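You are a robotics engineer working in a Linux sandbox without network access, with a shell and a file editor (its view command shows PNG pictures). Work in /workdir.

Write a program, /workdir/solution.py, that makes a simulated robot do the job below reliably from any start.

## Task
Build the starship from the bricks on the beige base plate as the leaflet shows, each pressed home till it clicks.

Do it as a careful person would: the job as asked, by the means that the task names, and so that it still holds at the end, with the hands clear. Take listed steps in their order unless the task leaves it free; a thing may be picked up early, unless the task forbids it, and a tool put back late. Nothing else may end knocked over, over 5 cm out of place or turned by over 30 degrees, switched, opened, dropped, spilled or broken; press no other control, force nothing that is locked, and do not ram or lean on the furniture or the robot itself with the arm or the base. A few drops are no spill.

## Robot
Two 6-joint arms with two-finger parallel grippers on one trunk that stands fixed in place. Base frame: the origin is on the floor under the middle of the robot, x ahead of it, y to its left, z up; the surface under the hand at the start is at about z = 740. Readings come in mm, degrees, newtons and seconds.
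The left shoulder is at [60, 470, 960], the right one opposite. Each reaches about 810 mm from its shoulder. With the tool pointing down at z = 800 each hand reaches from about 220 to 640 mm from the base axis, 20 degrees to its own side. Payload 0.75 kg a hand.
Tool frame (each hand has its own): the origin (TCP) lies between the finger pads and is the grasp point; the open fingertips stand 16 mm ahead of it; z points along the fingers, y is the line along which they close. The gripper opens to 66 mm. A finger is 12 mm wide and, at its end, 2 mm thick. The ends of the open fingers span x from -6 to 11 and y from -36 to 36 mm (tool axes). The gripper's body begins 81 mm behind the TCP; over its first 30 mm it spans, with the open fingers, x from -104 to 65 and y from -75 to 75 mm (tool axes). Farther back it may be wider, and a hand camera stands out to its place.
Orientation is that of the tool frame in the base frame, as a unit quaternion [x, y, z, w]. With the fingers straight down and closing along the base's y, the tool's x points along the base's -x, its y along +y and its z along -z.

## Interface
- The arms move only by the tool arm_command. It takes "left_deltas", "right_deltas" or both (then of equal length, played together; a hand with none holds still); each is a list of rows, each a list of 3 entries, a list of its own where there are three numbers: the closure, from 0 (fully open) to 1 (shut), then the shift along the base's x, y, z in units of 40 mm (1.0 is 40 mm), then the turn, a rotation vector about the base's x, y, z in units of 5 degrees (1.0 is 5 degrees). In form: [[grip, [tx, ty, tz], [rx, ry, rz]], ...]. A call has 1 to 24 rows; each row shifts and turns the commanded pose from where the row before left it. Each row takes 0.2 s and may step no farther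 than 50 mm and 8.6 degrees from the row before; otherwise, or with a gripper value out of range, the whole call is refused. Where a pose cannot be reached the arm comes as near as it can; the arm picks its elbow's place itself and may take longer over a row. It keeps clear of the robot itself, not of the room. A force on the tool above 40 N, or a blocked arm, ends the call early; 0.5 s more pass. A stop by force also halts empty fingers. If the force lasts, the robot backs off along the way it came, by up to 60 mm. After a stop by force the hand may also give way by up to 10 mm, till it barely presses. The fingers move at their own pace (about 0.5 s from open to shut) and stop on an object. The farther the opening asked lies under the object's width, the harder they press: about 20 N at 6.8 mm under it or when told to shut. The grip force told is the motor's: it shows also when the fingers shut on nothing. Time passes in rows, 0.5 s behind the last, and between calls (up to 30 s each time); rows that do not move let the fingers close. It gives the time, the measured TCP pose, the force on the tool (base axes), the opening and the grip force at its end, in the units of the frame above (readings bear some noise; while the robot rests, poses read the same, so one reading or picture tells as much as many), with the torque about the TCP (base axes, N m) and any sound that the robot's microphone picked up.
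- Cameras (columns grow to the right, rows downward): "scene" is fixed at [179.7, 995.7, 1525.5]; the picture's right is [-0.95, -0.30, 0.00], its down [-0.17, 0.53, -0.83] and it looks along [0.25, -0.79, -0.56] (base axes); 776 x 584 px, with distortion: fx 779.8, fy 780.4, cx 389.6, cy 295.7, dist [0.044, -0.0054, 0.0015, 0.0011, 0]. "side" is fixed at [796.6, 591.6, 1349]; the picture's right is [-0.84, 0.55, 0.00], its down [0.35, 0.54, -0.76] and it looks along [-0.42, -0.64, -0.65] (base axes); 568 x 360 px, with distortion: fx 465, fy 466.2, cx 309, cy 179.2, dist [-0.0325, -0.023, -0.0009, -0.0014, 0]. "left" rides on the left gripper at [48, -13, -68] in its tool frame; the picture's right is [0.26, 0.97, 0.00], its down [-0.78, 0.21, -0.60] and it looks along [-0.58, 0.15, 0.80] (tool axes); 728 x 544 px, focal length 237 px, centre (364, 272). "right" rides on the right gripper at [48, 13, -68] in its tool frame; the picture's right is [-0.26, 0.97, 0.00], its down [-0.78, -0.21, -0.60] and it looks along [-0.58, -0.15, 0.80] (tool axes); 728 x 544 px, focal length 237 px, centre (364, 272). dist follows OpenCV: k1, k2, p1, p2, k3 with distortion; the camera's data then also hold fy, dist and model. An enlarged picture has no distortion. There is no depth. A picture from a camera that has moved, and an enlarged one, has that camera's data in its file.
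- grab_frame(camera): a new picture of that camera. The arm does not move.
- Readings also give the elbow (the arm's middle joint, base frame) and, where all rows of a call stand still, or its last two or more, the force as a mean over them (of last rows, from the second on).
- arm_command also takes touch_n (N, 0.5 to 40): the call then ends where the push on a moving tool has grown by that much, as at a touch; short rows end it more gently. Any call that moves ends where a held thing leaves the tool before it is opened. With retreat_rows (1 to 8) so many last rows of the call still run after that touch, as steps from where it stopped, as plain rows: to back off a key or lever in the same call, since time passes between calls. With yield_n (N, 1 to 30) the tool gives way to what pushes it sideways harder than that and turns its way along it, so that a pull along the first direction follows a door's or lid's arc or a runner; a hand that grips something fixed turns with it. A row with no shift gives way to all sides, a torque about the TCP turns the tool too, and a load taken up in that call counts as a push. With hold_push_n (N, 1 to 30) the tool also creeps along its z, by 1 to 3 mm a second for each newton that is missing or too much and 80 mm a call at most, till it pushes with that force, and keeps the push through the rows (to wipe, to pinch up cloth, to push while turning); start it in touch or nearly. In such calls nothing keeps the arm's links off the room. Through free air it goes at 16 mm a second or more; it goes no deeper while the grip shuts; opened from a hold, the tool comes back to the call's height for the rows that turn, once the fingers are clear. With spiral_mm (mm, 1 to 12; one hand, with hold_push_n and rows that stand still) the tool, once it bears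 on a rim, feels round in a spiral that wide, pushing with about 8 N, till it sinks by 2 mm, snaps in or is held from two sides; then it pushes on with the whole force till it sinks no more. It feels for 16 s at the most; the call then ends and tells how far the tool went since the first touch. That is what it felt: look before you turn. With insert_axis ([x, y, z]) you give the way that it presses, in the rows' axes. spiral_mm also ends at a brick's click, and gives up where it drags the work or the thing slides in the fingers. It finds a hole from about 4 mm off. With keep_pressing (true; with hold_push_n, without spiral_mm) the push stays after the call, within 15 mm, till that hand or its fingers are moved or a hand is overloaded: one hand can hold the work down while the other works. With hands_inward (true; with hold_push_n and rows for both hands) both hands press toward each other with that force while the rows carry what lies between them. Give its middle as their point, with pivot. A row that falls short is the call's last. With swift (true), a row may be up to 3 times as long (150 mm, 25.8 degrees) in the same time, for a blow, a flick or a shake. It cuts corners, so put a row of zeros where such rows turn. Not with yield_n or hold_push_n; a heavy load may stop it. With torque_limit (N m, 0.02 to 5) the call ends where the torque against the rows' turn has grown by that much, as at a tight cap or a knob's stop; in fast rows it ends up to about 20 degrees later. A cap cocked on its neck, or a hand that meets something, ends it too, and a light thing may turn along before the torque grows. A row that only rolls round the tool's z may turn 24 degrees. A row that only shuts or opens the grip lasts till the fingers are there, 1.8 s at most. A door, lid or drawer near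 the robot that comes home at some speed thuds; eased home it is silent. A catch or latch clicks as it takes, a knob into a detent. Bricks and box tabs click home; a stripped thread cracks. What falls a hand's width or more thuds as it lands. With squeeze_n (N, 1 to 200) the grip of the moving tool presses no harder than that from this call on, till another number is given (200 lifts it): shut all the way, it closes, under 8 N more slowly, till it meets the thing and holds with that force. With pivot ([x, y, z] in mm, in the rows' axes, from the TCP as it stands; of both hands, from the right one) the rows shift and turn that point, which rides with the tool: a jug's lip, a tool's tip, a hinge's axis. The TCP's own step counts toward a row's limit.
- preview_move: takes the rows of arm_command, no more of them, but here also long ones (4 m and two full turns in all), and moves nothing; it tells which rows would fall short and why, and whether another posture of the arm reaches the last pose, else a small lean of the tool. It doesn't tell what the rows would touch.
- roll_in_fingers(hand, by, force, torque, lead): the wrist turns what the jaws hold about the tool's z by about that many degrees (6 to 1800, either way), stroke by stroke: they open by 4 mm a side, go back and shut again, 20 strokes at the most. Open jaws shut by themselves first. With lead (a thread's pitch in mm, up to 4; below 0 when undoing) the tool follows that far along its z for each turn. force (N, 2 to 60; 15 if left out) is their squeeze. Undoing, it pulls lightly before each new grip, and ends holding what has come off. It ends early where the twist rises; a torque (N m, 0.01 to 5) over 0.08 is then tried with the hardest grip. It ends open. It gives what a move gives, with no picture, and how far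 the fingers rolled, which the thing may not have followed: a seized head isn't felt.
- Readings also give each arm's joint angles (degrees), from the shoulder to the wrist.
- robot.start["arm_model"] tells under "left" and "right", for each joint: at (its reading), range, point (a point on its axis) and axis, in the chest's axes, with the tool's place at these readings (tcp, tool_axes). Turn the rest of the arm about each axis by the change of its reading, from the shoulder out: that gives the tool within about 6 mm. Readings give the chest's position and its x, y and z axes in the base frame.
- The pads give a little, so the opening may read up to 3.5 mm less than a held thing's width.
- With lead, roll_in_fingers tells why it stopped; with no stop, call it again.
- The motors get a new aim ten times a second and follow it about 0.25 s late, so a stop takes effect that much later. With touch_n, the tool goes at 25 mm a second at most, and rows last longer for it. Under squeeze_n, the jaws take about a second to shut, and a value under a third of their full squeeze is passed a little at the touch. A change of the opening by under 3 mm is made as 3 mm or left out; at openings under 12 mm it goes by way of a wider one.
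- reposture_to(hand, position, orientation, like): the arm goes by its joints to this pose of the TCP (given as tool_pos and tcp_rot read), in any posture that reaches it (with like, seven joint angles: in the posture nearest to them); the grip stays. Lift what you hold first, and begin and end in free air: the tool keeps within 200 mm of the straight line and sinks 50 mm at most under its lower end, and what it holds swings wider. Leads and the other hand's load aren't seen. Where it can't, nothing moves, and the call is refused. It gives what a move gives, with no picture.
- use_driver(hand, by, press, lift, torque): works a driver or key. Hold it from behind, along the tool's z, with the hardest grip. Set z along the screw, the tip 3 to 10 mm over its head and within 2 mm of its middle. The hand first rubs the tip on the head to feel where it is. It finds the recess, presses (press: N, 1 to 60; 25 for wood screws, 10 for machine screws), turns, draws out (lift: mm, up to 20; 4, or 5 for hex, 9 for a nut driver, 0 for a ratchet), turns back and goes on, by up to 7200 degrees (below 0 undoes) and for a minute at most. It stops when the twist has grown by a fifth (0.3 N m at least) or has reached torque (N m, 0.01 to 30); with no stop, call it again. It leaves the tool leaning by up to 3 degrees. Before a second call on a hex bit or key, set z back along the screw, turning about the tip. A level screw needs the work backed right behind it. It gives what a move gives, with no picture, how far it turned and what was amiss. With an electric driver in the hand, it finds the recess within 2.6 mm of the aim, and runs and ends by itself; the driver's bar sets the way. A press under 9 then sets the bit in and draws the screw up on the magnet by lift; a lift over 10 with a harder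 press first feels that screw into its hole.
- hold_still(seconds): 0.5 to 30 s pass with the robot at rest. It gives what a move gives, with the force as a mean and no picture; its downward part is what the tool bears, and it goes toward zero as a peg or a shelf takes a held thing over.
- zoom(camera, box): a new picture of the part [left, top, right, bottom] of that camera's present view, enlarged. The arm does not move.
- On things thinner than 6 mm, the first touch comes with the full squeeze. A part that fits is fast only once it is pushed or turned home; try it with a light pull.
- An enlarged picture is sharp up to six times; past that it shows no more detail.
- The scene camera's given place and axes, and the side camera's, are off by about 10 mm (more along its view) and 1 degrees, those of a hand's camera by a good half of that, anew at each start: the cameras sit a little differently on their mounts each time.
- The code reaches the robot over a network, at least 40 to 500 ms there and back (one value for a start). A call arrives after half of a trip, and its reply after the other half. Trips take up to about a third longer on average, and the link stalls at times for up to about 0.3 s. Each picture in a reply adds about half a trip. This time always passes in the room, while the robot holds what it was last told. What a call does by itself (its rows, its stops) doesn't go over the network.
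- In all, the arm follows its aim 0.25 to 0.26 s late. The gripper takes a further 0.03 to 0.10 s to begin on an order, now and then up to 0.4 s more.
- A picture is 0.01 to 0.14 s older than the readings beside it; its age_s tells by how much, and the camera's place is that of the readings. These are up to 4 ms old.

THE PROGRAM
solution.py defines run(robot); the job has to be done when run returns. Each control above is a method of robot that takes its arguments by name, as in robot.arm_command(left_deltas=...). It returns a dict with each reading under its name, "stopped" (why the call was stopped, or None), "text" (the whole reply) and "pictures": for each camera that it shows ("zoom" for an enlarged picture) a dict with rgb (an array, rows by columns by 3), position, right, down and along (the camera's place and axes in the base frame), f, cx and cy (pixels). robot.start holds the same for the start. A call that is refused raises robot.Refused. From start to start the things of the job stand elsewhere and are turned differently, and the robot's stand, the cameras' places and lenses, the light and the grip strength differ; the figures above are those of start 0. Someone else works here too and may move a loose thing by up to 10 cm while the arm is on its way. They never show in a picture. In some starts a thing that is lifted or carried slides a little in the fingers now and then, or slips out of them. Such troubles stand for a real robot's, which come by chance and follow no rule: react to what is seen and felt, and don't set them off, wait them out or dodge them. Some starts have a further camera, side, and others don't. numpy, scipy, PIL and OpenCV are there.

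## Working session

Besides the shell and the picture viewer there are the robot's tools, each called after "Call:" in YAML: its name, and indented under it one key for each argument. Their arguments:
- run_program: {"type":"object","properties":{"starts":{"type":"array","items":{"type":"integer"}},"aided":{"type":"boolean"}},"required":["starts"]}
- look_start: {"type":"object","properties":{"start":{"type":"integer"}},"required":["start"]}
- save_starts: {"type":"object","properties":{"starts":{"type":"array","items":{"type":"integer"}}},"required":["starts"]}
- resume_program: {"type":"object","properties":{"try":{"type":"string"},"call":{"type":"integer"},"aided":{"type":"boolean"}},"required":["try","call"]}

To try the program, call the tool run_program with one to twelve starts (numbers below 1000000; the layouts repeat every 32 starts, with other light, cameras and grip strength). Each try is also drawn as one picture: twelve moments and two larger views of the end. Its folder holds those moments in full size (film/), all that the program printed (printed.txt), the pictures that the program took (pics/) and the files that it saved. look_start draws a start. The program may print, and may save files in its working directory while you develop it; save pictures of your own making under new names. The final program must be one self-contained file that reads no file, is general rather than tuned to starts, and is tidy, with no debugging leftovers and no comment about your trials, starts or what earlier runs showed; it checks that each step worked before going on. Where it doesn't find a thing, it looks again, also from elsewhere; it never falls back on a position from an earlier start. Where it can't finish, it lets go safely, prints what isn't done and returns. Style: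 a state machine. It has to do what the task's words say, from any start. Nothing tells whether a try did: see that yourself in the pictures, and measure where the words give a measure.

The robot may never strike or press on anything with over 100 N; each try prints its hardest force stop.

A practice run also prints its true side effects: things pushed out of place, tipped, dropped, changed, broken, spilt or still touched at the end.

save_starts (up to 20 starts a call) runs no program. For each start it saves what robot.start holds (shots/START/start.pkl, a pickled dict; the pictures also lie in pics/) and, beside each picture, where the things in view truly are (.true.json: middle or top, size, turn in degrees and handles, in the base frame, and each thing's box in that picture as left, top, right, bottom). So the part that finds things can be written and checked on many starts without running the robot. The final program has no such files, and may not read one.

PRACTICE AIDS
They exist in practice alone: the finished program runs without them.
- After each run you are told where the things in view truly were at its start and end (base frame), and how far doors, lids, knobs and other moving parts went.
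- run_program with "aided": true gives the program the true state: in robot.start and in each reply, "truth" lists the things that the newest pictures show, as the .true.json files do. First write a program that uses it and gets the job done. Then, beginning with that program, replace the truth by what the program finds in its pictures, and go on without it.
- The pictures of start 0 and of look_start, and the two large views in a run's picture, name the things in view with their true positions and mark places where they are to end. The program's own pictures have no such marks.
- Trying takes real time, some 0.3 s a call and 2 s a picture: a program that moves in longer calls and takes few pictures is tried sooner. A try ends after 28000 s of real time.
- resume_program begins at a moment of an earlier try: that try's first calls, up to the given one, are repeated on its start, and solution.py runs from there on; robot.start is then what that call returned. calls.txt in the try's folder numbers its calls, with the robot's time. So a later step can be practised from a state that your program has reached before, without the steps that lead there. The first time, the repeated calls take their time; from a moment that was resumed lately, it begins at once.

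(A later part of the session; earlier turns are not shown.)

```bash
cd /workdir; cat src/c_picture.py src/d_arm.py
```

```text
# ---------------------------------------------------------------------------
# Pictures, and fitting shapes to their edges
# ---------------------------------------------------------------------------


def sample(image, spots):
    """Values of the image at an array (..., 2) of pixel places; zero outside."""
    flat = np.float32(spots).reshape(-1, 2)
    rows = np.pad(flat, ((0, -len(flat) % 512 + 512), (0, 0))).reshape(-1, 512, 2)
    values = cv2.remap(image, rows, None, cv2.INTER_LINEAR, borderMode=cv2.BORDER_CONSTANT)
    return values.reshape(-1, *image.shape[2:])[:len(flat)].reshape(*spots.shape[:-1], *image.shape[2:])


def brightened(rgb):
    """The image with its dark tones spread out."""
    return np.float32(255 * (np.arange(256) / 255) ** 0.7)[rgb]


class Picture:
    """An image with its pinhole camera; 'free' marks the pixels that show the scene."""

    def __init__(self, rgb, focal, centre, camera, free=None):
        self.rgb, self.focal, self.centre, self.camera = rgb, focal, np.array(centre, float), camera
        self.size = np.array(rgb.shape[1::-1])
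        self.free = np.ones(rgb.shape[:2], np.uint8) if free is None else free
        self.gradients = []

    @property
    def eye(self):
        return self.camera[:3, 3]

    def unmasked(self):
        return self.masked(None)

    def masked(self, free):
        other = Picture(self.rgb, self.focal, self.centre, self.camera, free)
        other.gradients = self.gradients
        return other

    def without(self, bodies, margin):
        """The picture with convex bodies (their corners) masked out, and so many degrees around them."""
        return self.masked(self.free & ~self.covered(bodies, self.focal * np.radians(margin)))

    def covered(self, bodies, margin=0):
        """The pixels that convex bodies (their corners) cover, with a margin in pixels that may be negative."""
        mask = np.zeros_like(self.free)
        for corners in bodies:
            outline = cv2.convexHull(np.int32(self.project(corners).clip(-9999, 9999)))
            cv2.fillConvexPoly(mask, outline, 1)
            cv2.polylines(mask, [outline], True, int(margin >= 0), int(2 * abs(margin)) + 1)
        return mask > 0

    def matrix(self):
        return np.array([[self.focal, 0, self.centre[0]], [0, self.focal, self.centre[1]], [0, 0, 1]])

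    def project(self, points):
        local = apply(inverse(self.camera), points)
        return local[..., :2] / np.maximum(local[..., 2:], 1e-3) * self.focal + self.centre

    def ray(self, pixel):
        flat = (np.asarray(pixel, float) - self.centre) / self.focal
        return np.concatenate([flat, np.ones_like(flat[..., :1])], -1) @ self.camera[:3, :3].T

    def on_level(self, pixel, height):
        ray = self.ray(pixel)
        return self.eye + ray * (height - self.eye[2]) / ray[..., 2:]

    def shows(self, points):
        return sample(self.free, self.project(points)) > 0

    def scale_at(self, point):
        """Pixels per mm at a point."""
        return self.focal / max(apply(inverse(self.camera), point)[2], 1.0)

    def redrawn(self, camera, focal, centre, size, scale):
        """The view from the same eye with other axes and another lens; scale is new pixels per old pixel."""
        new = Picture(np.zeros((size[1], size[0], 3), np.float32), focal, centre, camera)
        warp = new.matrix() @ camera[:3, :3].T @ self.camera[:3, :3] @ np.linalg.inv(self.matrix())
        source = np.float32(self.rgb)
        if scale < 0.9:
            source = cv2.GaussianBlur(source, (0, 0), 0.45 / scale)
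        new.rgb = cv2.warpPerspective(source, warp, size, flags=cv2.INTER_CUBIC, borderMode=cv2.BORDER_REPLICATE)
        new.free = cv2.warpPerspective(self.free, warp, size, flags=cv2.INTER_NEAREST)
        return new

    def aimed(self, point, radius, scale):
        """A cut-out that looks straight at a point, so many mm around it, at so many pixels per mm."""
        rotation = turn_onto(self.camera[:3, 2], unit(point - self.eye)) @ self.camera[:3, :3]
        half = int(radius * scale)
        return self.redrawn(pose(rotation, self.eye), scale * np.linalg.norm(point - self.eye), (half, half),
                            (2 * half + 1, 2 * half + 1), scale / self.scale_at(point))

    def overhead(self, where, radius, scale):
        """A cut-out that looks straight down on the x-y plane of a pose, with y running up."""
        eye, half = apply(inverse(where), self.eye), int(radius * scale)
        return self.redrawn(where @ pose(np.diag([1.0, -1, -1]), eye), scale * eye[2], half + scale * eye[:2] * (1, -1),
                            (2 * half + 1, 2 * half + 1), scale / self.scale_at(where[:3, 3]))

    def slopes(self):
        """The colour gradients along columns and rows, in units of the picture's grain."""
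        if not self.gradients:
            smooth = cv2.GaussianBlur(np.float32(self.rgb), (0, 0), 1.0)
            slopes = [cv2.Sobel(smooth, cv2.CV_32F, *order, scale=1 / 8) for order in ((1, 0), (0, 1))]
            slopes = [g - cv2.GaussianBlur(np.clip(g, -1.5, 1.5), (0, 0), 4) for g in slopes]
            size = np.sqrt((slopes[0] ** 2 + slopes[1] ** 2).sum(2))[self.free > 0]
            grain = max(np.percentile(size, 35), 0.25) if size.size else 1.0
            self.gradients += [g / grain for g in slopes]
        return self.gradients

    def edge_strength(self, spots, normals):
        """How sharply the colour changes along the normals, and not across them. spots: (n, steps, 3, 2)."""
        gx, gy = (sample(g, spots).mean(2) for g in self.slopes())
        nx, ny = normals[:, 0, None, None], normals[:, 1, None, None]
        along, across = ((gx * nx + gy * ny) ** 2).sum(2), ((gy * nx - gx * ny) ** 2).sum(2)
        return np.sqrt(np.maximum(along - 2 * across, 0))


def belief(strength):
    """From 0 (grain) to 1 (surely an edge)."""
    return strength ** 2 / (strength ** 2 + 9)


def visible_edges(picture, parts, where, blockers=(), details=True):
    """Edge points of a group of (solid, pose in the group) that the picture shows, in the group's frame."""
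    eye = apply(inverse(where), picture.eye)
    others = [(s, inverse(p), 0.0) for s, p in parts] + [(s, inverse(p) @ where, m) for s, p, m in blockers]
    found = []
    for index, (solid, local) in enumerate(parts):
        points, tangents, weights, detail = solid.edges(apply(inverse(local), eye))
        points, tangents = apply(local, points), tangents @ local[:3, :3].T
        keep = picture.shows(apply(where, points)) & (details | ~detail)
        for k, (other, into, margin) in enumerate(others):
            if k != index and keep.any():
                keep[keep] = ~other.hides(apply(into, eye), apply(into, points[keep]), margin)
        found.append((points[keep], tangents[keep], weights[keep], detail[keep], np.full(keep.sum(), index)))
    return [np.concatenate(column) for column in zip(*found)]


def search_edges(picture, points, tangents, reach):
    """For each point: its pixel, the edge's normal, and the offset and belief of the best edge within reach."""
    pixels = picture.project(points)
    along = unit(picture.project(points + 0.1 * tangents) - pixels)
    normals = np.c_[-along[:, 1], along[:, 0]]
    steps = np.arange(-np.ceil(reach) - 1, np.ceil(reach) + 2)
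    spots = (pixels[:, None, None] + steps[None, :, None, None] * normals[:, None, None]
             + np.array([-1.5, 0, 1.5])[None, None, :, None] * along[:, None, None])
    strength = picture.edge_strength(spots, normals)
    before, here, after = strength[:, :-2], strength[:, 1:-1], strength[:, 2:]
    offsets = steps[1:-1] + (0.5 * (after - before) / np.maximum(2 * here - before - after, 1e-6)).clip(-0.5, 0.5)
    beliefs = belief(here) * (here >= before) * (here >= after)
    best = (beliefs * here ** 0.15 * np.exp(-(offsets / reach) ** 2)).argmax(1)
    rows = np.arange(len(points))
    return pixels, normals, offsets[rows, best], beliefs[rows, best]


def pixel_rates(picture, points, normals):
    """How far each point moves along its normal in the picture per mm of shift along the outer axes."""
    local = apply(inverse(picture.camera), points)
    rates = np.c_[normals, -(normals * local[:, :2]).sum(1) / local[:, 2]] * picture.focal / local[:, 2:]
    return rates @ picture.camera[:3, :3].T


@dataclass
class Fit:
    pose: np.ndarray
    score: float = -1e9     # mm of edge found, less a toll for what is missing
    share: float = 0.0      # part of all edges that is found
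    outline: float = 0.0    # the same for the bodies' own edges, without studs
    by_part: dict = field(default_factory=dict)


def rate_pose(picture, parts, where, blockers=(), slack=0.25):
    """How well the edges of the parts, at this pose, lie on edges in the picture."""
    points, tangents, weights, detail, owner = visible_edges(picture, parts, where, blockers)
    if len(points) < 8:
        return Fit(where)
    reach = max(1.2, slack * picture.scale_at(where[:3, 3]))
    _, _, offsets, beliefs = search_edges(picture, apply(where, points), tangents @ where[:3, :3].T, 1.5 * reach)
    found = beliefs * np.exp(-0.5 * (offsets / reach) ** 2)

    def share(chosen):
        return (weights * found)[chosen].sum() / max(weights[chosen].sum(), 1e-6)

    by_part = {k: (share(owner == k), weights[owner == k].sum()) for k in np.unique(owner)}
    return Fit(where, (weights * (found - 0.5)).sum(), share(owner >= 0), share(~detail), by_part)


def fit_pose(picture, parts, where, spread, reaches, blockers=(), prior=None, details=True):
    """Moves a group of solids till its edges lie on the picture's.

    spread: how far (mm, degrees; six numbers or a stiffness matrix) the pose may be from the prior.
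    reaches: how far, in mm, edges are looked for in each round.
    """
    prior = where if prior is None else prior
    stiffness = np.diag(1 / np.square(spread)) if np.ndim(spread) == 1 else spread
    scale = picture.scale_at(where[:3, 3])
    for index, reach in enumerate(reaches):
        if index == 0 or len(parts) == 1:
            local, tangents, weights, _, _ = visible_edges(picture, parts, where, blockers, details)
        if len(local) < 8:
            return Fit(where)
        reach, points = max(1.5, reach * scale), apply(where, local)
        _, normals, offsets, beliefs = search_edges(picture, points, tangents @ where[:3, :3].T, reach)
        rates = pixel_rates(picture, points, normals)
        jacobian = np.c_[rates, np.radians(np.cross(points - where[:3, 3], rates))]
        step, drift = np.zeros(6), difference(where, prior)
        for tolerance in reach * np.array([0.7, 0.4, 0.25, 0.2]):
            misfit = (offsets - jacobian @ step) / max(tolerance, 0.5)
            trust = weights * beliefs ** 2 / (1 + misfit ** 2) ** 2 / max(1.0, 0.4 * reach) ** 2
            step = np.linalg.solve(jacobian.T * trust @ jacobian + stiffness,
                                   jacobian.T @ (trust * offsets) - stiffness @ drift)
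        where = nudged(where, step)
    return rate_pose(picture, parts, where, blockers)


class EdgeMaps:
    """A picture's edges, sorted by direction and widened, for trying many poses at once."""
    DIRECTIONS = 12

    def __init__(self, picture, widen, reach, toll=0.4):
        self.picture, self.reach = picture, reach
        gx, gy = picture.slopes()
        xx, xy, yy = (gx * gx).sum(2), (gx * gy).sum(2), (gy * gy).sum(2)
        maps = []
        for a in np.arange(self.DIRECTIONS) * np.pi / self.DIRECTIONS:
            along = xx * np.cos(a) ** 2 + 2 * xy * np.cos(a) * np.sin(a) + yy * np.sin(a) ** 2
            found = belief(np.sqrt(np.maximum(along - 5 * (xx + yy - along), 0))).astype(np.float32)
            if widen > 1:
                found = cv2.dilate(found, np.ones((widen, widen), np.uint8))
            found = (cv2.GaussianBlur(found, (0, 0), 0.7) - toll) * picture.free
            maps.append(np.pad(found, reach))
        self.windows = np.lib.stride_tricks.sliding_window_view(np.array(maps), (2 * reach + 1,) * 2, axis=(1, 2))

    def scores(self, points, tangents, weights):
        """The score of these edge points for each shift of up to 'reach' pixels."""
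        pixels = self.picture.project(points)
        along = self.picture.project(points + 0.1 * tangents) - pixels
        direction = np.round(np.arctan2(along[:, 0], -along[:, 1]) / np.pi * self.DIRECTIONS).astype(int)
        pixels = np.round(pixels).astype(int)
        inside = ((pixels >= 0) & (pixels < self.picture.size)).all(1)
        windows = self.windows[direction[inside] % self.DIRECTIONS, pixels[inside, 1], pixels[inside, 0]]
        return np.tensordot(np.float32(weights[inside]), windows, 1)

    def best_shift(self, points, tangents, weights):
        scores = self.scores(points, tangents, weights)
        row, column = np.unravel_index(scores.argmax(), scores.shape)
        return scores[row, column], np.array([column, row]) - self.reach


# ---------------------------------------------------------------------------
# The arms
# ---------------------------------------------------------------------------

FULL_OPENING = 66.0
TIP = 16.0                  # the fingers end this far ahead of the TCP
TIP_X = (-2.17, 7.82)       # and span this part of the tool's x
TIPS = np.array([sum(TIP_X) / 2, 0, TIP])
MAX_STRETCH = 590.0         # from shoulder to wrist
STIFFNESS = np.array([1.6, 4.6, 4.0, 0.6, 1.5, 0.5])        # of each joint, N m a degree
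JITTER = np.array([0.09, 0.17, 0.22, 0.13, 0.22, 0.2])      # degrees by which a joint that moves misses
DRIFT = np.array([0.03, 0.02, 0.1, 0.07, 0.15, 0.1])        # and by which one that should stand moves


def finger_corners(opening, side, length=38.0):
    """The wedge at the end of one finger, in the tool frame: four corners at the tip, then four farther back."""
    return np.array([(x, side * (opening / 2 + y), TIP - back)
                     for back in (0.0, length)
                     for x in (TIP_X[0] - 0.358 * back, TIP_X[1] + 0.195 * back)
                     for y in (0.099 * back, 1.61 + 0.45 * back)])


def finger_outline(opening, side):
    """A finger with those of its edges that the hand camera sees."""
    corners = finger_corners(opening, side)
    finger = Solid(corners)
    finger.rows = []
    for a, b, part in ((0, 2, 1.0), (2, 3, 1.0), (0, 4, 1.0), (3, 7, 1.0), (2, 6, 0.6)):
        finger.add_line(corners[a], corners[a] + part * (corners[b] - corners[a]), X, X)
    finger.gather()
    return finger


def hand_points():
    """Points on the underside of the shut hand, in the tool frame, and which way each moves as it opens."""
    rows = []
    for side, back in itertools.product((-1, 1), (0, 2, 4, 6.5, 9, 12, 16, 21, 27, 34, 42, 52, 65, 80)):
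        corners = finger_corners(0.0, side, back)[4:]
        rows += [(*point, side) for point in np.linspace(corners[:2], corners[2:], 5).reshape(-1, 3)]
    body = itertools.product(np.linspace(-104, 65, 7), np.linspace(-75, 75, 7), [-81])
< truncated lines 291-353 >
...eturn self.rest + self.senses * (bends - self.home_bends)

    def bends(self, tools):
        """For poses of the tool: the six angles of the arm's posture, and the distance from shoulder to wrist."""
        reach = tools[..., :3, :3] @ self.wrist + tools[..., :3, 3] - self.shoulder
        stretch, out, left = np.linalg.norm(reach, axis=-1), unit(reach), unit(np.cross(Z, reach))
        at_shoulder, at_wrist = (np.arccos(((a * a + stretch ** 2 - b * b) / (2 * a * stretch)).clip(-1, 0.99))
                                 for a, b in ((self.upper, self.fore), (self.fore, self.upper)))
        forearm = np.cos(at_wrist)[..., None] * out - np.sin(at_wrist)[..., None] * np.cross(out, left)
        hinge = unit(np.cross(forearm, tools[..., :3, 2]))
        angles = (np.arctan2(out[..., 1], out[..., 0]), np.arcsin(out[..., 2]) + at_shoulder, at_shoulder + at_wrist,
                  np.arctan2(dot(hinge, np.cross(forearm, left)), dot(hinge, left)),
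                  np.arccos(dot(forearm, tools[..., :3, 2]).clip(-1, 1)),
                  np.arctan2(dot(hinge, tools[..., :3, 0]), dot(hinge, tools[..., :3, 1])))
        return np.degrees(np.stack(angles, -1)), stretch

    def strain(self, tools):
        """For poses of the tool: how awkward each is for the arm; endless where it is out of reach."""
        angles, stretch = self.bends(tools)
        twist, bend, roll = np.abs(np.moveaxis(angles[..., 3:], -1, 0))
        beyond = (np.abs(self.joints_of(angles) - self.range.mean(1)) - np.ptp(self.range, axis=1) / 2).max(-1)
        return (2.5 * excess(stretch, 550, MAX_STRETCH) + 4 * excess(-stretch, -330, -190) + 4 * excess(beyond, -20, -6)
                + 4 * excess(twist, 25, 105) + 4 * excess(-bend, -35, -15) + 3 * excess(roll, 30, 150))

    def bearing(self, point):
        return heading_of(point[:2] - self.shoulder[:2])


class Slack:
    """How far each joint trails its aim: a sag, and a band of friction to either side of it."""
    PRIOR = np.array([[0, -1.1, -0.6, 0, 0, 0], [0.1, 0.85, 0.35, 0.15, 0.2, 0.15]]).T

    def __init__(self):
        self.state = self.PRIOR.copy()
        self.spread = np.array([np.diag([s * s, 0.1 * s * s]) for s in self.state[:, 1]])

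    def lead(self, directions):
        return self.state[:, 0] + self.state[:, 1] * directions

    def learn(self, directions, trail, travel):
        """Takes in how far the joints trail after they were asked to go in these directions."""
        self.spread[:, 0, 0] += self.PRIOR[:, 1] ** 2 * min(0.002 + 0.003 * travel, 0.2)
        for k in np.flatnonzero(directions):
            row = np.array([1.0, directions[k]])
            gain = self.spread[k] @ row / (row @ self.spread[k] @ row + JITTER[k] ** 2)
            self.state[k] += gain * np.clip(trail[k] - row @ self.state[k], -0.7, 0.7)
            self.spread[k] -= np.outer(gain, row @ self.spread[k])
        self.state[:, 1] = self.state[:, 1].clip(0.3 * self.PRIOR[:, 1], 2 * self.PRIOR[:, 1])


def camera_pose(data):
    axes = np.transpose([data["right"], data["down"], data["along"]])
    return pose(Rotation.from_matrix(axes).as_matrix(), data["position"])


class Arm:
    """One arm with its hand and camera. Poses are true ones: the readings, corrected by the calibration."""

    def __init__(self, robot, side):
        self.robot, self.side = robot, side
        self.sign = 1 if side == "left" else -1
        self.chain, self.slack = Chain(robot.start, side), Slack()
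        self.offsets, self.grip, self.clicks, self.loaded = np.zeros(6), 0.0, 0, False
        self.note(robot.start)
        self.aim = self.joints.copy()
        lens = robot.start["pictures"][side]
        self.told_mount = inverse(self.chain.tool(self.joints)) @ camera_pose(lens)
        self.mount = self.told_mount.copy()
        self.lens = Picture(lens["rgb"], lens["f"], (lens["cx"], lens["cy"]), None)

    def note(self, reply):
        """Takes over the readings of a reply."""
        self.reply = reply
        joints = np.array(self.reading("joint angles"))[Chain.MOVING]
        tool, rates = self.chain.forward(joints)
        told = pose(Rotation.from_quat(self.reading("tcp_rot")).as_matrix(), self.reading("tool_pos"))
        self.joints = joints + np.linalg.solve(rates.T @ rates + np.eye(6), rates.T @ difference(told, tool))
        self.opening = self.reading("grip_width")
        self.clicks += "click" in str(reply.get("heard"))

    def reading(self, name):
        return self.reply[f"{self.side}_{name}"]

    @property
    def tool(self):
        return self.chain.tool(self.joints + self.offsets)

    def joints_for(self, target, seed=None):
        return self.chain.solve(target, None if seed is None else seed + self.offsets) - self.offsets

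    def set_opening(self, opening):
        self.grip = float(np.clip(1 - opening / FULL_OPENING, 0, 1))

    def send(self, steps, **options):
        """Plays steps (mm, degrees) as rows. Tells whether all of them ran."""
        rows = [[self.grip, (step[:3] / 40).tolist(), (step[3:] / 5).tolist()] for step in np.array(steps, float)]
        for first in range(0, len(rows), 24):
            self.note(self.robot.arm_command(**{f"{self.side}_deltas": rows[first:first + 24]}, **options))
            if self.reply["stopped"]:
                self.aim = self.joints + self.slack.lead(0)
            if self.loaded and self.opening < 5:
                self.loaded = False
                raise Dropped
            if self.reply["stopped"]:
                return False
        return True

    def play(self, aims, pause=0, **options):
        """Leads the joints' aims through these angles, one row each."""
        tools = [self.chain.tool(aim) for aim in (self.aim, *aims)]
        steps = []
        for a, b in zip(tools, tools[1:]):
            step = difference(b, a)
            count = int(max(np.linalg.norm(step[:3]) / 48, np.linalg.norm(step[3:]) / 8.4)) + 1
            steps += [step / count] * count
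        self.aim = aims[-1]
        return self.send(steps + [np.zeros(6)] * pause, **options)

    def follow(self, path, learn=True, pause=2, **options):
        """Takes the joints along a path, with each aim leading by its joint's slack."""
        start = self.joints
        directions = np.sign(np.diff([start, *path], axis=0).round(2))
        done = self.play(path + self.slack.lead(directions), pause, **options)
        if done and learn:
            self.slack.learn(directions[-1], self.aim - self.joints, np.abs(self.joints - start)[1:5].sum())
        return done

    def glide(self, target, **options):
        return self.glide_through([target], **options)

    def glide_through(self, targets, stride=20.0, **options):
        """Goes straight from one target to the next."""
        path = [self.joints]
        for start, target in zip([self.tool, *targets], targets):
            step = difference(target, start)
            count = int(max(np.linalg.norm(step[:3]) / stride, np.linalg.norm(step[3:]) / 6)) + 1
            for k in range(1, count + 1):
                path.append(self.joints_for(nudged(start, step * k / count), path[-1]))
        return self.follow(np.array(path[1:]), **options)

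    def travel(self, target, ceiling, load=(), clearance=20.0):
        """Goes to the target up and over what lies between; ceiling gives the height of that at some places."""
        start, last = self.tool, self.joints_for(target)
        step = difference(target, start)
        count = int(max(np.linalg.norm(step[:3]) / (28 if self.loaded else 40), np.abs(last - self.joints).max() / 7)) + 2
        points, path = np.vstack([HAND, *load]), []
        heights = np.linspace(*(apply(end, TIPS)[2] for end in (start, target)), count + 1)
        for joints, height in zip(np.linspace(self.joints, last, count + 1), heights):
            tool = self.chain.tool(joints + self.offsets)
            at = apply(tool, points)
            lift = max(height - apply(tool, TIPS)[2], (ceiling(at) + clearance - at[:, 2]).max())
            path.append(self.joints_for(shifted(tool, Z * lift), joints))
        return self.follow(np.array([path[0], *path, path[-1], last]))

    def rates_at(self, point):
        """The step of a point of the tool (given in the tool frame) for a degree of each joint."""
        tool, rates = self.chain.forward(self.joints + self.offsets)
        rates[:3] += np.radians(np.cross(rates[3:].T, tool[:3, :3] @ point)).T
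        return rates

    def miss(self, target, point):
        """The step that is left for that point to the target."""
        return difference(target @ pose(None, point), self.tool @ pose(None, point))

    def trim(self, target, point, tolerances, **options):
        """One small correction, by those joints whose move gains more than their jitter costs."""
        rates, error = self.rates_at(point) / np.c_[tolerances], self.miss(target, point) / tolerances
        best = np.inf, None
        for chosen in itertools.product((False, True), repeat=6):
            used = rates * chosen
            change = np.linalg.solve(used.T @ used + 0.05 * np.eye(6), used.T @ error)
            cost = np.square(error - used @ change).sum() + np.square(rates * np.where(chosen, JITTER, DRIFT)).sum()
            if any(chosen) and cost < best[0]:
                best = cost, change
        return self.follow(np.array([self.joints + best[1]]), pause=1, **options)

    def settle(self, target, point, tolerances, rounds=8, **options):
        """Corrects the pose till the point is within the tolerances (mm and degrees, base axes)."""
        for _ in range(rounds):
            if np.linalg.norm(self.miss(target, point) / tolerances) < 1:
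                return True
            if not self.trim(target, point, tolerances, **options):
                break
        return np.linalg.norm(self.miss(target, point) / tolerances) < 1

    def loading(self, force, point):
        """By how much the aims have to lead for a point of the tool to bear down with that force (N)."""
        return -force * np.degrees(self.rates_at(point)[2]) / 1000 / STIFFNESS

    def push(self, force, point, rows=1, pause=2):
        """Bears down with the point on what it touches."""
        aim = self.joints + self.slack.lead(0) + self.loading(force, point)
        return self.play(np.linspace(self.aim, aim, rows + 1)[1:], pause)

    def slide(self, point, shift):
        """Moves a point that rests on something a few mm sideways. The shoulder's turn and the wrist do that in
        short steps, while friction holds the weight of the arm; after each step the point is set down again."""
        change, down = np.zeros(6), np.sign(self.loading(1, point)) * (0, 1, 0, 0, 0, 0)
        change[[0, 4]] = np.linalg.solve(self.rates_at(point)[:2, [0, 4]], shift[:2])
        count, aims = int(np.linalg.norm(shift) / 1.8) + 1, []
        for share in np.arange(1, count + 1) / count:
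            aim = self.joints + share * change + self.slack.lead(np.sign(change))
            aims += [aim - 0.25 * down] * 3 + [aim + down * self.slack.state[:, 1] + self.loading(1.5, point)] * 2
        return self.play(np.array(aims), 1)

    def wiggle(self, point, swing, rest=(0, 0, 0)):
        """Turns to and fro about the point by a rotation vector, and ends turned by another."""
        start, aims = self.chain.tool(self.aim) @ pose(None, point), [self.aim]
        for share in (0.6, 1, 0, -1, -0.6, 0.2, 0, 0):
            step = np.r_[0, 0, 0, share * swing + rest]
            aims.append(self.chain.solve(nudged(start, step) @ pose(None, -point), aims[-1]))
        return self.play(np.array(aims[1:]))

    def swing(self, target):
        """Goes to the target by the joints, through free air."""
        joints = self.joints_for(target)
        aim = joints + self.slack.lead(np.sign(joints - self.joints))
        self.slack.learn(np.zeros(6), None, np.abs(joints - self.joints)[1:5].sum())
        tool = self.chain.tool(aim)
        try:
            self.note(self.robot.reposture_to(
                hand=self.side, position=tool[:3, 3].tolist(),
                orientation=Rotation.from_matrix(tool[:3, :3]).as_quat().tolist(), like=np.insert(aim, 2, 0.0).tolist()))
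            self.aim = aim
        except self.robot.Refused:
            self.glide(target)

    def move_fingers(self, opening, **options):
        self.set_opening(opening)
        return self.send([np.zeros(6)] * 2, **options)

    def look(self, points):
        """An enlarged picture of the part of the hand camera's view that holds the points."""
        self.lens.camera = self.tool @ self.mount
        size = self.lens.size
        pixels = self.lens.project(points).clip(0, size)
        part = np.clip((np.ptp(pixels, axis=0) / size).max(), 1 / 6, 1)
        corner = np.clip((pixels.min(0) + pixels.max(0) - part * size) / 2, 0, size * (1 - part))
        return self.zoom([*corner, *(corner + part * size)])

    def zoom(self, box):
        reply = self.robot.zoom(camera=self.side, box=[int(b) for b in box])
        data = reply["pictures"]["zoom"]
        self.note({**self.reply, "heard": None, **reply})
        picture = Picture(brightened(data["rgb"]), data["f"], (data["cx"] - 0.5, data["cy"] - 0.5), self.tool @ self.mount)
        return picture.without([apply(self.tool, finger_corners(self.opening, side, 65.0)) for side in (-1, 1)], 0.5)

    def fingers(self, margin=0.5):
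        """The fingers, as things that block the view."""
        return [(Solid(finger_corners(self.opening, side, 45.0), spacing=99), self.tool, margin) for side in (-1, 1)]

    def calibrate_camera(self):
        """Finds the camera's true place on the hand from a picture of the fingers. Tells whether it did."""
        self.move_fingers(48.0)
        picture = self.look(apply(self.tool, box_corners((-15, -42, -8), (25, 42, 30))))
        picture = Picture(picture.rgb, picture.focal, picture.centre, self.told_mount)
        parts = [(finger_outline(self.opening, side), np.eye(4)) for side in (-1, 1)]
        points, tangents, weights, _, _ = visible_edges(picture, parts, np.eye(4))
        near_tip = points[:, 2] > 0
        maps, guesses = EdgeMaps(picture, 5, 150), []
        middle, sight = np.array([3.0, 0, 10]), unit([3.0, 0, 10] - picture.eye)
        for depth in np.arange(-21, 22, 3.0):
            score, shift = maps.best_shift(points[near_tip] + depth * sight, tangents[near_tip], weights[near_tip])
            sideways = picture.camera[:3, :2] @ shift / picture.scale_at(middle + depth * sight)
            guesses.append((score, pose(None, depth * sight + sideways)))
        guesses.sort(key=lambda guess: -guess[0])
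        fit = max((fit_pose(picture, parts, guess, [8] * 3 + [0.6] * 3, [2.5, 2, 1.5, 1, 0.7, 0.5, 0.4],
                            prior=np.eye(4)) for _, guess in guesses[:4]), key=lambda fit: fit.score)
        if fit.share > 0.7:
            self.mount = inverse(fit.pose) @ self.told_mount
        return fit.share > 0.7
```

```bash
cd /workdir; sed -n 36,108p src/d_arm.py; cat src/e_finding.py
```

```text
    """Points on the underside of the shut hand, in the tool frame, and which way each moves as it opens."""
    rows = []
    for side, back in itertools.product((-1, 1), (0, 2, 4, 6.5, 9, 12, 16, 21, 27, 34, 42, 52, 65, 80)):
        corners = finger_corners(0.0, side, back)[4:]
        rows += [(*point, side) for point in np.linspace(corners[:2], corners[2:], 5).reshape(-1, 3)]
    body = itertools.product(np.linspace(-104, 65, 7), np.linspace(-75, 75, 7), [-81])
    camera = itertools.product([66], np.linspace(-38, 38, 7), [-55])
    spur = itertools.product([-135], np.linspace(-30, 30, 5), [-100, -140])
    rows += [(*point, 0) for point in (*body, *camera, *spur)]
    return np.array(rows)[:, :3], np.array(rows)[:, 3]


HAND, HAND_OPENS = hand_points()


def excess(value, free, limit):
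    """A cost that is 0 up to 'free', grows to 1 at the limit, and is endless beyond it."""
    share = np.maximum((value - free) / (limit - free), 0)
    return np.where(share > 1, np.inf, share ** 2)


class Dropped(Exception):
    """The fingers have lost what they held."""


class Chain:
    """The kinematics of one arm."""
    MOVING = [0, 1, 3, 4, 5, 6]

    def __init__(self, start, side):
        model, chest = start["arm_model"][side], pose(np.transpose(start["chest axes"]), start["chest position"])
        self.rest, self.range = (np.array(model[key])[self.MOVING] for key in ("at", "range"))
        self.points = apply(chest, model["point"])[self.MOVING]
        self.axes = unit(np.array(model["axis"])[self.MOVING] @ chest[:3, :3].T)
        self.home = chest @ pose(Rotation.from_matrix(np.transpose(model["tool_axes"])).as_matrix(), model["tcp"])
        self.shoulder = self.points[1]
        self.wrist = apply(inverse(self.home), self.points[4])
        self.upper, self.fore = np.linalg.norm(self.points[[2, 4]] - self.points[[1, 2]], axis=1)
        self.home_bends = self.bends(self.home)[0]
        self.senses = np.sign([self.bends(self.tool(self.rest + step))[0] - self.home_bends for step in np.eye(6)]).diagonal()

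    def forward(self, joints):
        """The tool's pose, and its step (mm, degrees) for a degree of each joint."""
        moved, axes, points = np.eye(4), [], []
        for axis, point, angle in zip(self.axes, self.points, joints - self.rest):
            axes.append(moved[:3, :3] @ axis)
            points.append(apply(moved, point))
            rotation = turn(axis * angle)
            moved = moved @ pose(rotation, point - rotation @ point)
        tool = moved @ self.home
        return tool, np.c_[np.radians(np.cross(axes, tool[:3, 3] - points)), axes].T

    def tool(self, joints):
        return self.forward(joints)[0]

    def solve(self, target, seed=None):
        """Joint angles for a pose of the tool."""
        joints = self.joints_of(self.bends(target)[0]) if seed is None else np.array(seed, float)
        for _ in range(30):
            tool, rates = self.forward(joints)
            error = difference(target, tool)
            if np.abs(error).max() < 1e-3:
                break
            step = np.linalg.solve(rates.T @ rates + 1e-4 * np.eye(6), rates.T @ error)
            joints += step * min(1.0, 15 / np.abs(step).max())
        return joints

    def joints_of(self, bends):
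        return self.rest + self.senses * (bends - self.home_bends)

    def bends(self, tools):
        """For poses of the tool: the six angles of the arm's posture, and the distance from shoulder to wrist."""
        reach = tools[..., :3, :3] @ self.wrist + tools[..., :3, 3] - self.shoulder

# ---------------------------------------------------------------------------
# Finding the plate and the bricks
# ---------------------------------------------------------------------------

TABLE_Z, BOARD_Z = 740.0, 749.0
PLATE_Z = BOARD_Z + PLATE_THICKNESS
PLATE_CORNERS = box_corners((-62, -62, 0), (62, 62, 10))


def levelled(plate):
    return pose(turn(Z * heading_of(plate[:3, 0])), (*plate[:2, 3], PLATE_Z))


def from_above(picture, low, high, height, scale):
    """A map of the part of a level plane between two corners; columns run along x and rows along y."""
    size = tuple(int(n) for n in np.subtract(high, low) * scale)
    eye = np.r_[low, height - 1000.0]
    flat = Picture(np.zeros((size[1], size[0], 3), np.float32), 1000.0 * scale, (0, 0), pose(None, eye))
    grid = flat.on_level(np.dstack(np.meshgrid(np.arange(size[0]), np.arange(size[1]))), height)
    pixels = np.float32(picture.project(grid))
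    flat.rgb = cv2.remap(np.float32(picture.rgb), pixels, None, cv2.INTER_LINEAR, borderMode=cv2.BORDER_REPLICATE)
    flat.free = cv2.remap(picture.free, pixels, None, cv2.INTER_NEAREST)
    return flat


def disc(diameter):
    return cv2.getStructuringElement(cv2.MORPH_ELLIPSE, (int(diameter) | 1,) * 2)


def is_green(rgb):
    return (rgb[..., 1] > 1.12 * rgb[..., 0] + 3) & (rgb[..., 1] > rgb[..., 2])


def spot_plate(picture):
    """The plate's rough pose, as the large bright patch on the green board; None if there is none."""
    flat = from_above(picture, (200, -500), (800, 500), PLATE_Z, 1.0)
    smooth = cv2.GaussianBlur(flat.rgb, (0, 0), 1.5)
    red, green, blue = cv2.split(smooth)
    board = cv2.morphologyEx(flat.free & is_green(smooth), cv2.MORPH_OPEN, disc(9))
    if not board.any():
        return None
    within = cv2.fillConvexPoly(np.zeros_like(board), cv2.convexHull(cv2.findNonZero(board)), 1)
    patch = within & flat.free & np.uint8((red > 0.9 * green) & (red > 1.1 * blue) & (red > 90))
    patch = cv2.morphologyEx(cv2.morphologyEx(patch, cv2.MORPH_CLOSE, disc(5)), cv2.MORPH_OPEN, disc(35))
    outlines = cv2.findContours(patch, cv2.RETR_EXTERNAL, cv2.CHAIN_APPROX_NONE)[0]
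    for outline in sorted(outlines, key=lambda o: abs(cv2.contourArea(o) - 4 * PLATE_HALF ** 2))[:1]:
        middle, sides, angle = cv2.minAreaRect(outline)
        if 80 < min(sides) and max(sides) < 150:
            return pose(turn(Z * angle), flat.on_level(middle, PLATE_Z))
    return None


def swung(view, where, shift):
    """The pose swung about the eye, so that it moves by so many pixels in the view."""
    rotation = turn_onto(view.ray(view.centre), view.ray(view.centre + shift))
    return pose(rotation, view.eye - rotation @ view.eye) @ where


def track_plate(picture, parts, guess, swing=7.5):
    """Finds the plate by the grid of its studs, after it has slid by less than half a stud."""
    scale = 2.5
    view = picture.overhead(guess, 68, scale)
    maps = EdgeMaps(view, 1, int(PITCH / 2 * scale) + 1, toll=0.15)
    points, tangents, weights, detail, owner = visible_edges(view.unmasked(), parts, guess)
    points, tangents, weights = (column[detail & (owner == 0)] for column in (points, tangents, weights))
    grids = []
    for yaw in np.arange(-swing, swing + 0.1, 1.5):
        turned = guess @ pose(turn(Z * yaw))
        score, shift = maps.best_shift(apply(turned, points), tangents @ turned[:3, :3].T, weights)
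        grids.append((score, guess @ pose(turn(Z * yaw), (shift[0] / scale, -shift[1] / scale, 0))))
    grids.sort(key=lambda grid: -grid[0])
    best = Fit(guess)
    for _, where in grids[:3]:
        fit = fit_pose(picture, parts, where, [2] * 3 + [1.5] * 3, [1.0, 0.8, 0.8, 0.6, 0.4])
        best = max(best, fit, key=lambda fit: fit.share)
        if best.share > 0.75:
            break
    return best


def count_studs(picture, parts, fit, guess, doubt=0.03):
    """Moves a fit by whole studs to where the plate's edges, and the guess, agree best with it."""
    fits = {(0, 0): fit}

    def worth(move):
        if move not in fits:
            fits[move] = rate_pose(picture, parts, fit.pose @ pose(None, (PITCH * move[0], PITCH * move[1], 0)))
        return fits[move].score - doubt * np.square(difference(fits[move].pose, guess)[:2]).sum()

    move = (0, 0)
    for _ in range(5):
        move = max([(move[0] + a, move[1] + b) for a, b in ((0, 0), (1, 0), (-1, 0), (0, 1), (0, -1))], key=worth)
    return fit_pose(picture, parts, fits[move].pose, [2] * 3 + [1.5] * 3, [0.6, 0.4])


def search_plate(picture, parts, guess, reach):
    """Finds the plate by its outline, within so many mm and about a third as many degrees of a guess."""
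    scale = min(1.6, 70 / reach)
    view = picture.aimed(guess[:3, 3], 85 + reach, scale)
    maps, found = EdgeMaps(view, 3, int(reach * scale)), []
    for yaw, lift in itertools.product(np.arange(-int(reach / 8), int(reach / 8) + 1) * 2.5, (-0.3, 0, 0.3)):
        where = nudged(guess, np.r_[lift * reach * unit(view.eye - guess[:3, 3]), 0, 0, yaw])
        points, tangents, weights, _, _ = visible_edges(view.unmasked(), parts, where, details=False)
        score, shift = maps.best_shift(apply(where, points), tangents @ where[:3, :3].T, weights)
        found.append((score, swung(view, where, shift)))
    best, loose = Fit(guess), [20] * 3 + [4] * 3
    for _, where in sorted(found, key=lambda entry: -entry[0])[:3]:
        where = fit_pose(picture, parts, where, loose, [4, 2.5, 1.5], details=False).pose
        fit = fit_pose(picture, parts, where, loose, [2.5, 1.5, 1.0, 0.6, 0.4])
        if fit.share < 0.7:
            fit = max(fit, track_plate(picture, parts, where, 3.0), key=lambda f: f.score)
        best = max(best, count_studs(picture, parts, fit, where), key=lambda f: f.score)
        if best.share > 0.6 and best.outline > 0.7:
            break
    return best


def resting_downs(shape):
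    """The directions, in a brick's frame, that point down when it rests on a level surface; upright first."""
    downs = [-Z, Z, Y]
    if shape.form == "slope":
        downs += [-Y, -X, unit((HEIGHT - LIP + 0.6, 0, (shape.length - 1) * PITCH))]
    elif shape.length > 2:
        downs.append(X)
    return downs


def nearest_down(shape, down):
    """The way of resting that is nearest to a direction in the brick's frame."""
    downs = [d * sign for d in resting_downs(shape) for sign in ([1] if shape.form == "slope" else [1, -1])]
    if shape.form == "round":
        downs.append(unit(down * (1, 1, 0)))
    elif shape.symmetry == 4:
        downs += [X, -X]
    return max(downs, key=lambda d: d @ down)


def roll_out(shape, downs):
    """What points down, in its own frame, once a brick that is let go with these pointing down has come to rest."""
    spokes = shape.extremes - shape.middle
    for _ in range(45):
        lowest = spokes[(downs @ spokes.T).argmax(-1)]
        downs = unit(downs - 0.05 * unit(lowest - downs * dot(lowest, downs)[..., None]))
    return downs


def rotations_of(shape, downs, leans=(np.eye(3),), step=10):
    for down, lean in itertools.product(downs, leans):
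        full = 360 // shape.symmetry if abs(down[2]) > 0.999 else 360
        for yaw in range(0, full, step):
            yield lean @ turn(Z * yaw) @ turn_onto(down, -Z)


class Matcher:
    """Tries shapes in many attitudes on the part of a picture around a spot."""
    SURE = 0.72
    LEANS = [turn(turn(Z * direction) @ X * 24) for direction in range(0, 360, 45)]

    def __init__(self, picture, spot, reach, others):
        """others: the bricks, as (shape, pose), that are known already."""
        scale = min(2.2, picture.scale_at(spot), 36 / reach)
        self.others = [(s, where, 0.0) for s, where in others if np.linalg.norm(where[:3, 3] - spot) < 50 + reach]
        beside = [apply(where, s.corners) for s, where, _ in self.others
                  if np.linalg.norm(where[:2, 3] - spot[:2]) > s.high[0] + 2]
        self.spot, self.view = spot, picture.aimed(spot, 30 + reach, scale).without(beside, 0.0)
        self.maps = EdgeMaps(self.view, 2, int(reach * scale))
        self.fine = picture.aimed(spot, 32 + reach, min(7.0, picture.scale_at(spot)))
        self.waiting, self.fits = {}, {}

    def offer(self, shape, rotations):
        for rotation in rotations:
            where = pose(rotation, self.spot)
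            points, tangents, weights, _ = shape.edges(apply(inverse(where), self.view.eye))
            score, shift = self.maps.best_shift(apply(where, points), tangents @ rotation.T, weights)
            self.waiting.setdefault(shape, []).append((score, swung(self.view, where, shift)))

    def refine(self, shape, where, reaches=(1.8, 1.2, 0.8, 0.5, 0.4)):
        fit = fit_pose(self.fine, [(shape, np.eye(4))], where, [6] * 3 + [8] * 3, reaches, self.others)
        if any(other.contains(apply(inverse(at), fit.pose[:3, 3]), 1.0) or shape.contains(apply(inverse(fit.pose), at[:3, 3]), 1.0)
               for other, at, _ in self.others):
            fit = Fit(where)
        self.fits[shape] = max(self.fits.get(shape, fit), fit, key=lambda f: f.score)

    def best(self, keep):
        """Fits the best offers of each shape; returns the shape and fit that explain the most."""
        for shape, offers in self.waiting.items():
            offers.sort(key=lambda offer: -offer[0])
            for _, where in offers[:keep]:
                self.refine(shape, where)
            del offers[:keep]
        shape = max(self.fits, key=lambda s: self.fits[s].score)
        self.refine(shape, self.fits[shape].pose, (1.2, 0.8, 0.8, 0.5, 0.4))
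        return shape, self.fits[shape]

    def identify(self, shapes):
        """Tries bricks that lie flat, then ones that lean upright, then ones that lean any way."""
        for downs, leans, keep in ((slice(None), [np.eye(3)], 4), (slice(1), self.LEANS, 6), (slice(1, None), self.LEANS, 8)):
            for shape in shapes:
                self.offer(shape, rotations_of(shape, resting_downs(shape)[downs], leans, 10 if keep < 8 else 15))
            shape, fit = self.best(keep)
            if fit.share > self.SURE - 0.03 * (keep - 4) or fit.share < 0.3:
                break
        return shape, fit


def calibrate_joints(arms, views, plate):
    """Sets the arms' joint offsets so that all views (arm, joints, plate as seen) agree on one level plate.

    Returns the plate's pose and each view's misfit in mm.
    """
    def plate_of(values):
        return pose(turn(Z * values[-1]), (*values[-3:-1], PLATE_Z))

    def misfits(values):
        rows = []
        for arm, joints, seen in views:
            offsets = values[6 * arms.index(arm):][:6]
            rows.append(difference(arm.chain.tool(joints + offsets) @ arm.mount @ seen, plate_of(values)))
        return np.array(rows) * [1, 1, 1, 3, 3, 3]

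    start = np.r_[np.ravel([arm.offsets for arm in arms]), plate[:2, 3], heading_of(plate[:3, 0])]
    values = least_squares(lambda v: np.r_[misfits(v).ravel(), v[:-3] / 2.5], start, loss="soft_l1", f_scale=2.0).x
    for k, arm in enumerate(arms):
        arm.offsets = values[6 * k:6 * k + 6]
    return plate_of(values), np.linalg.norm(misfits(values), axis=1)
```

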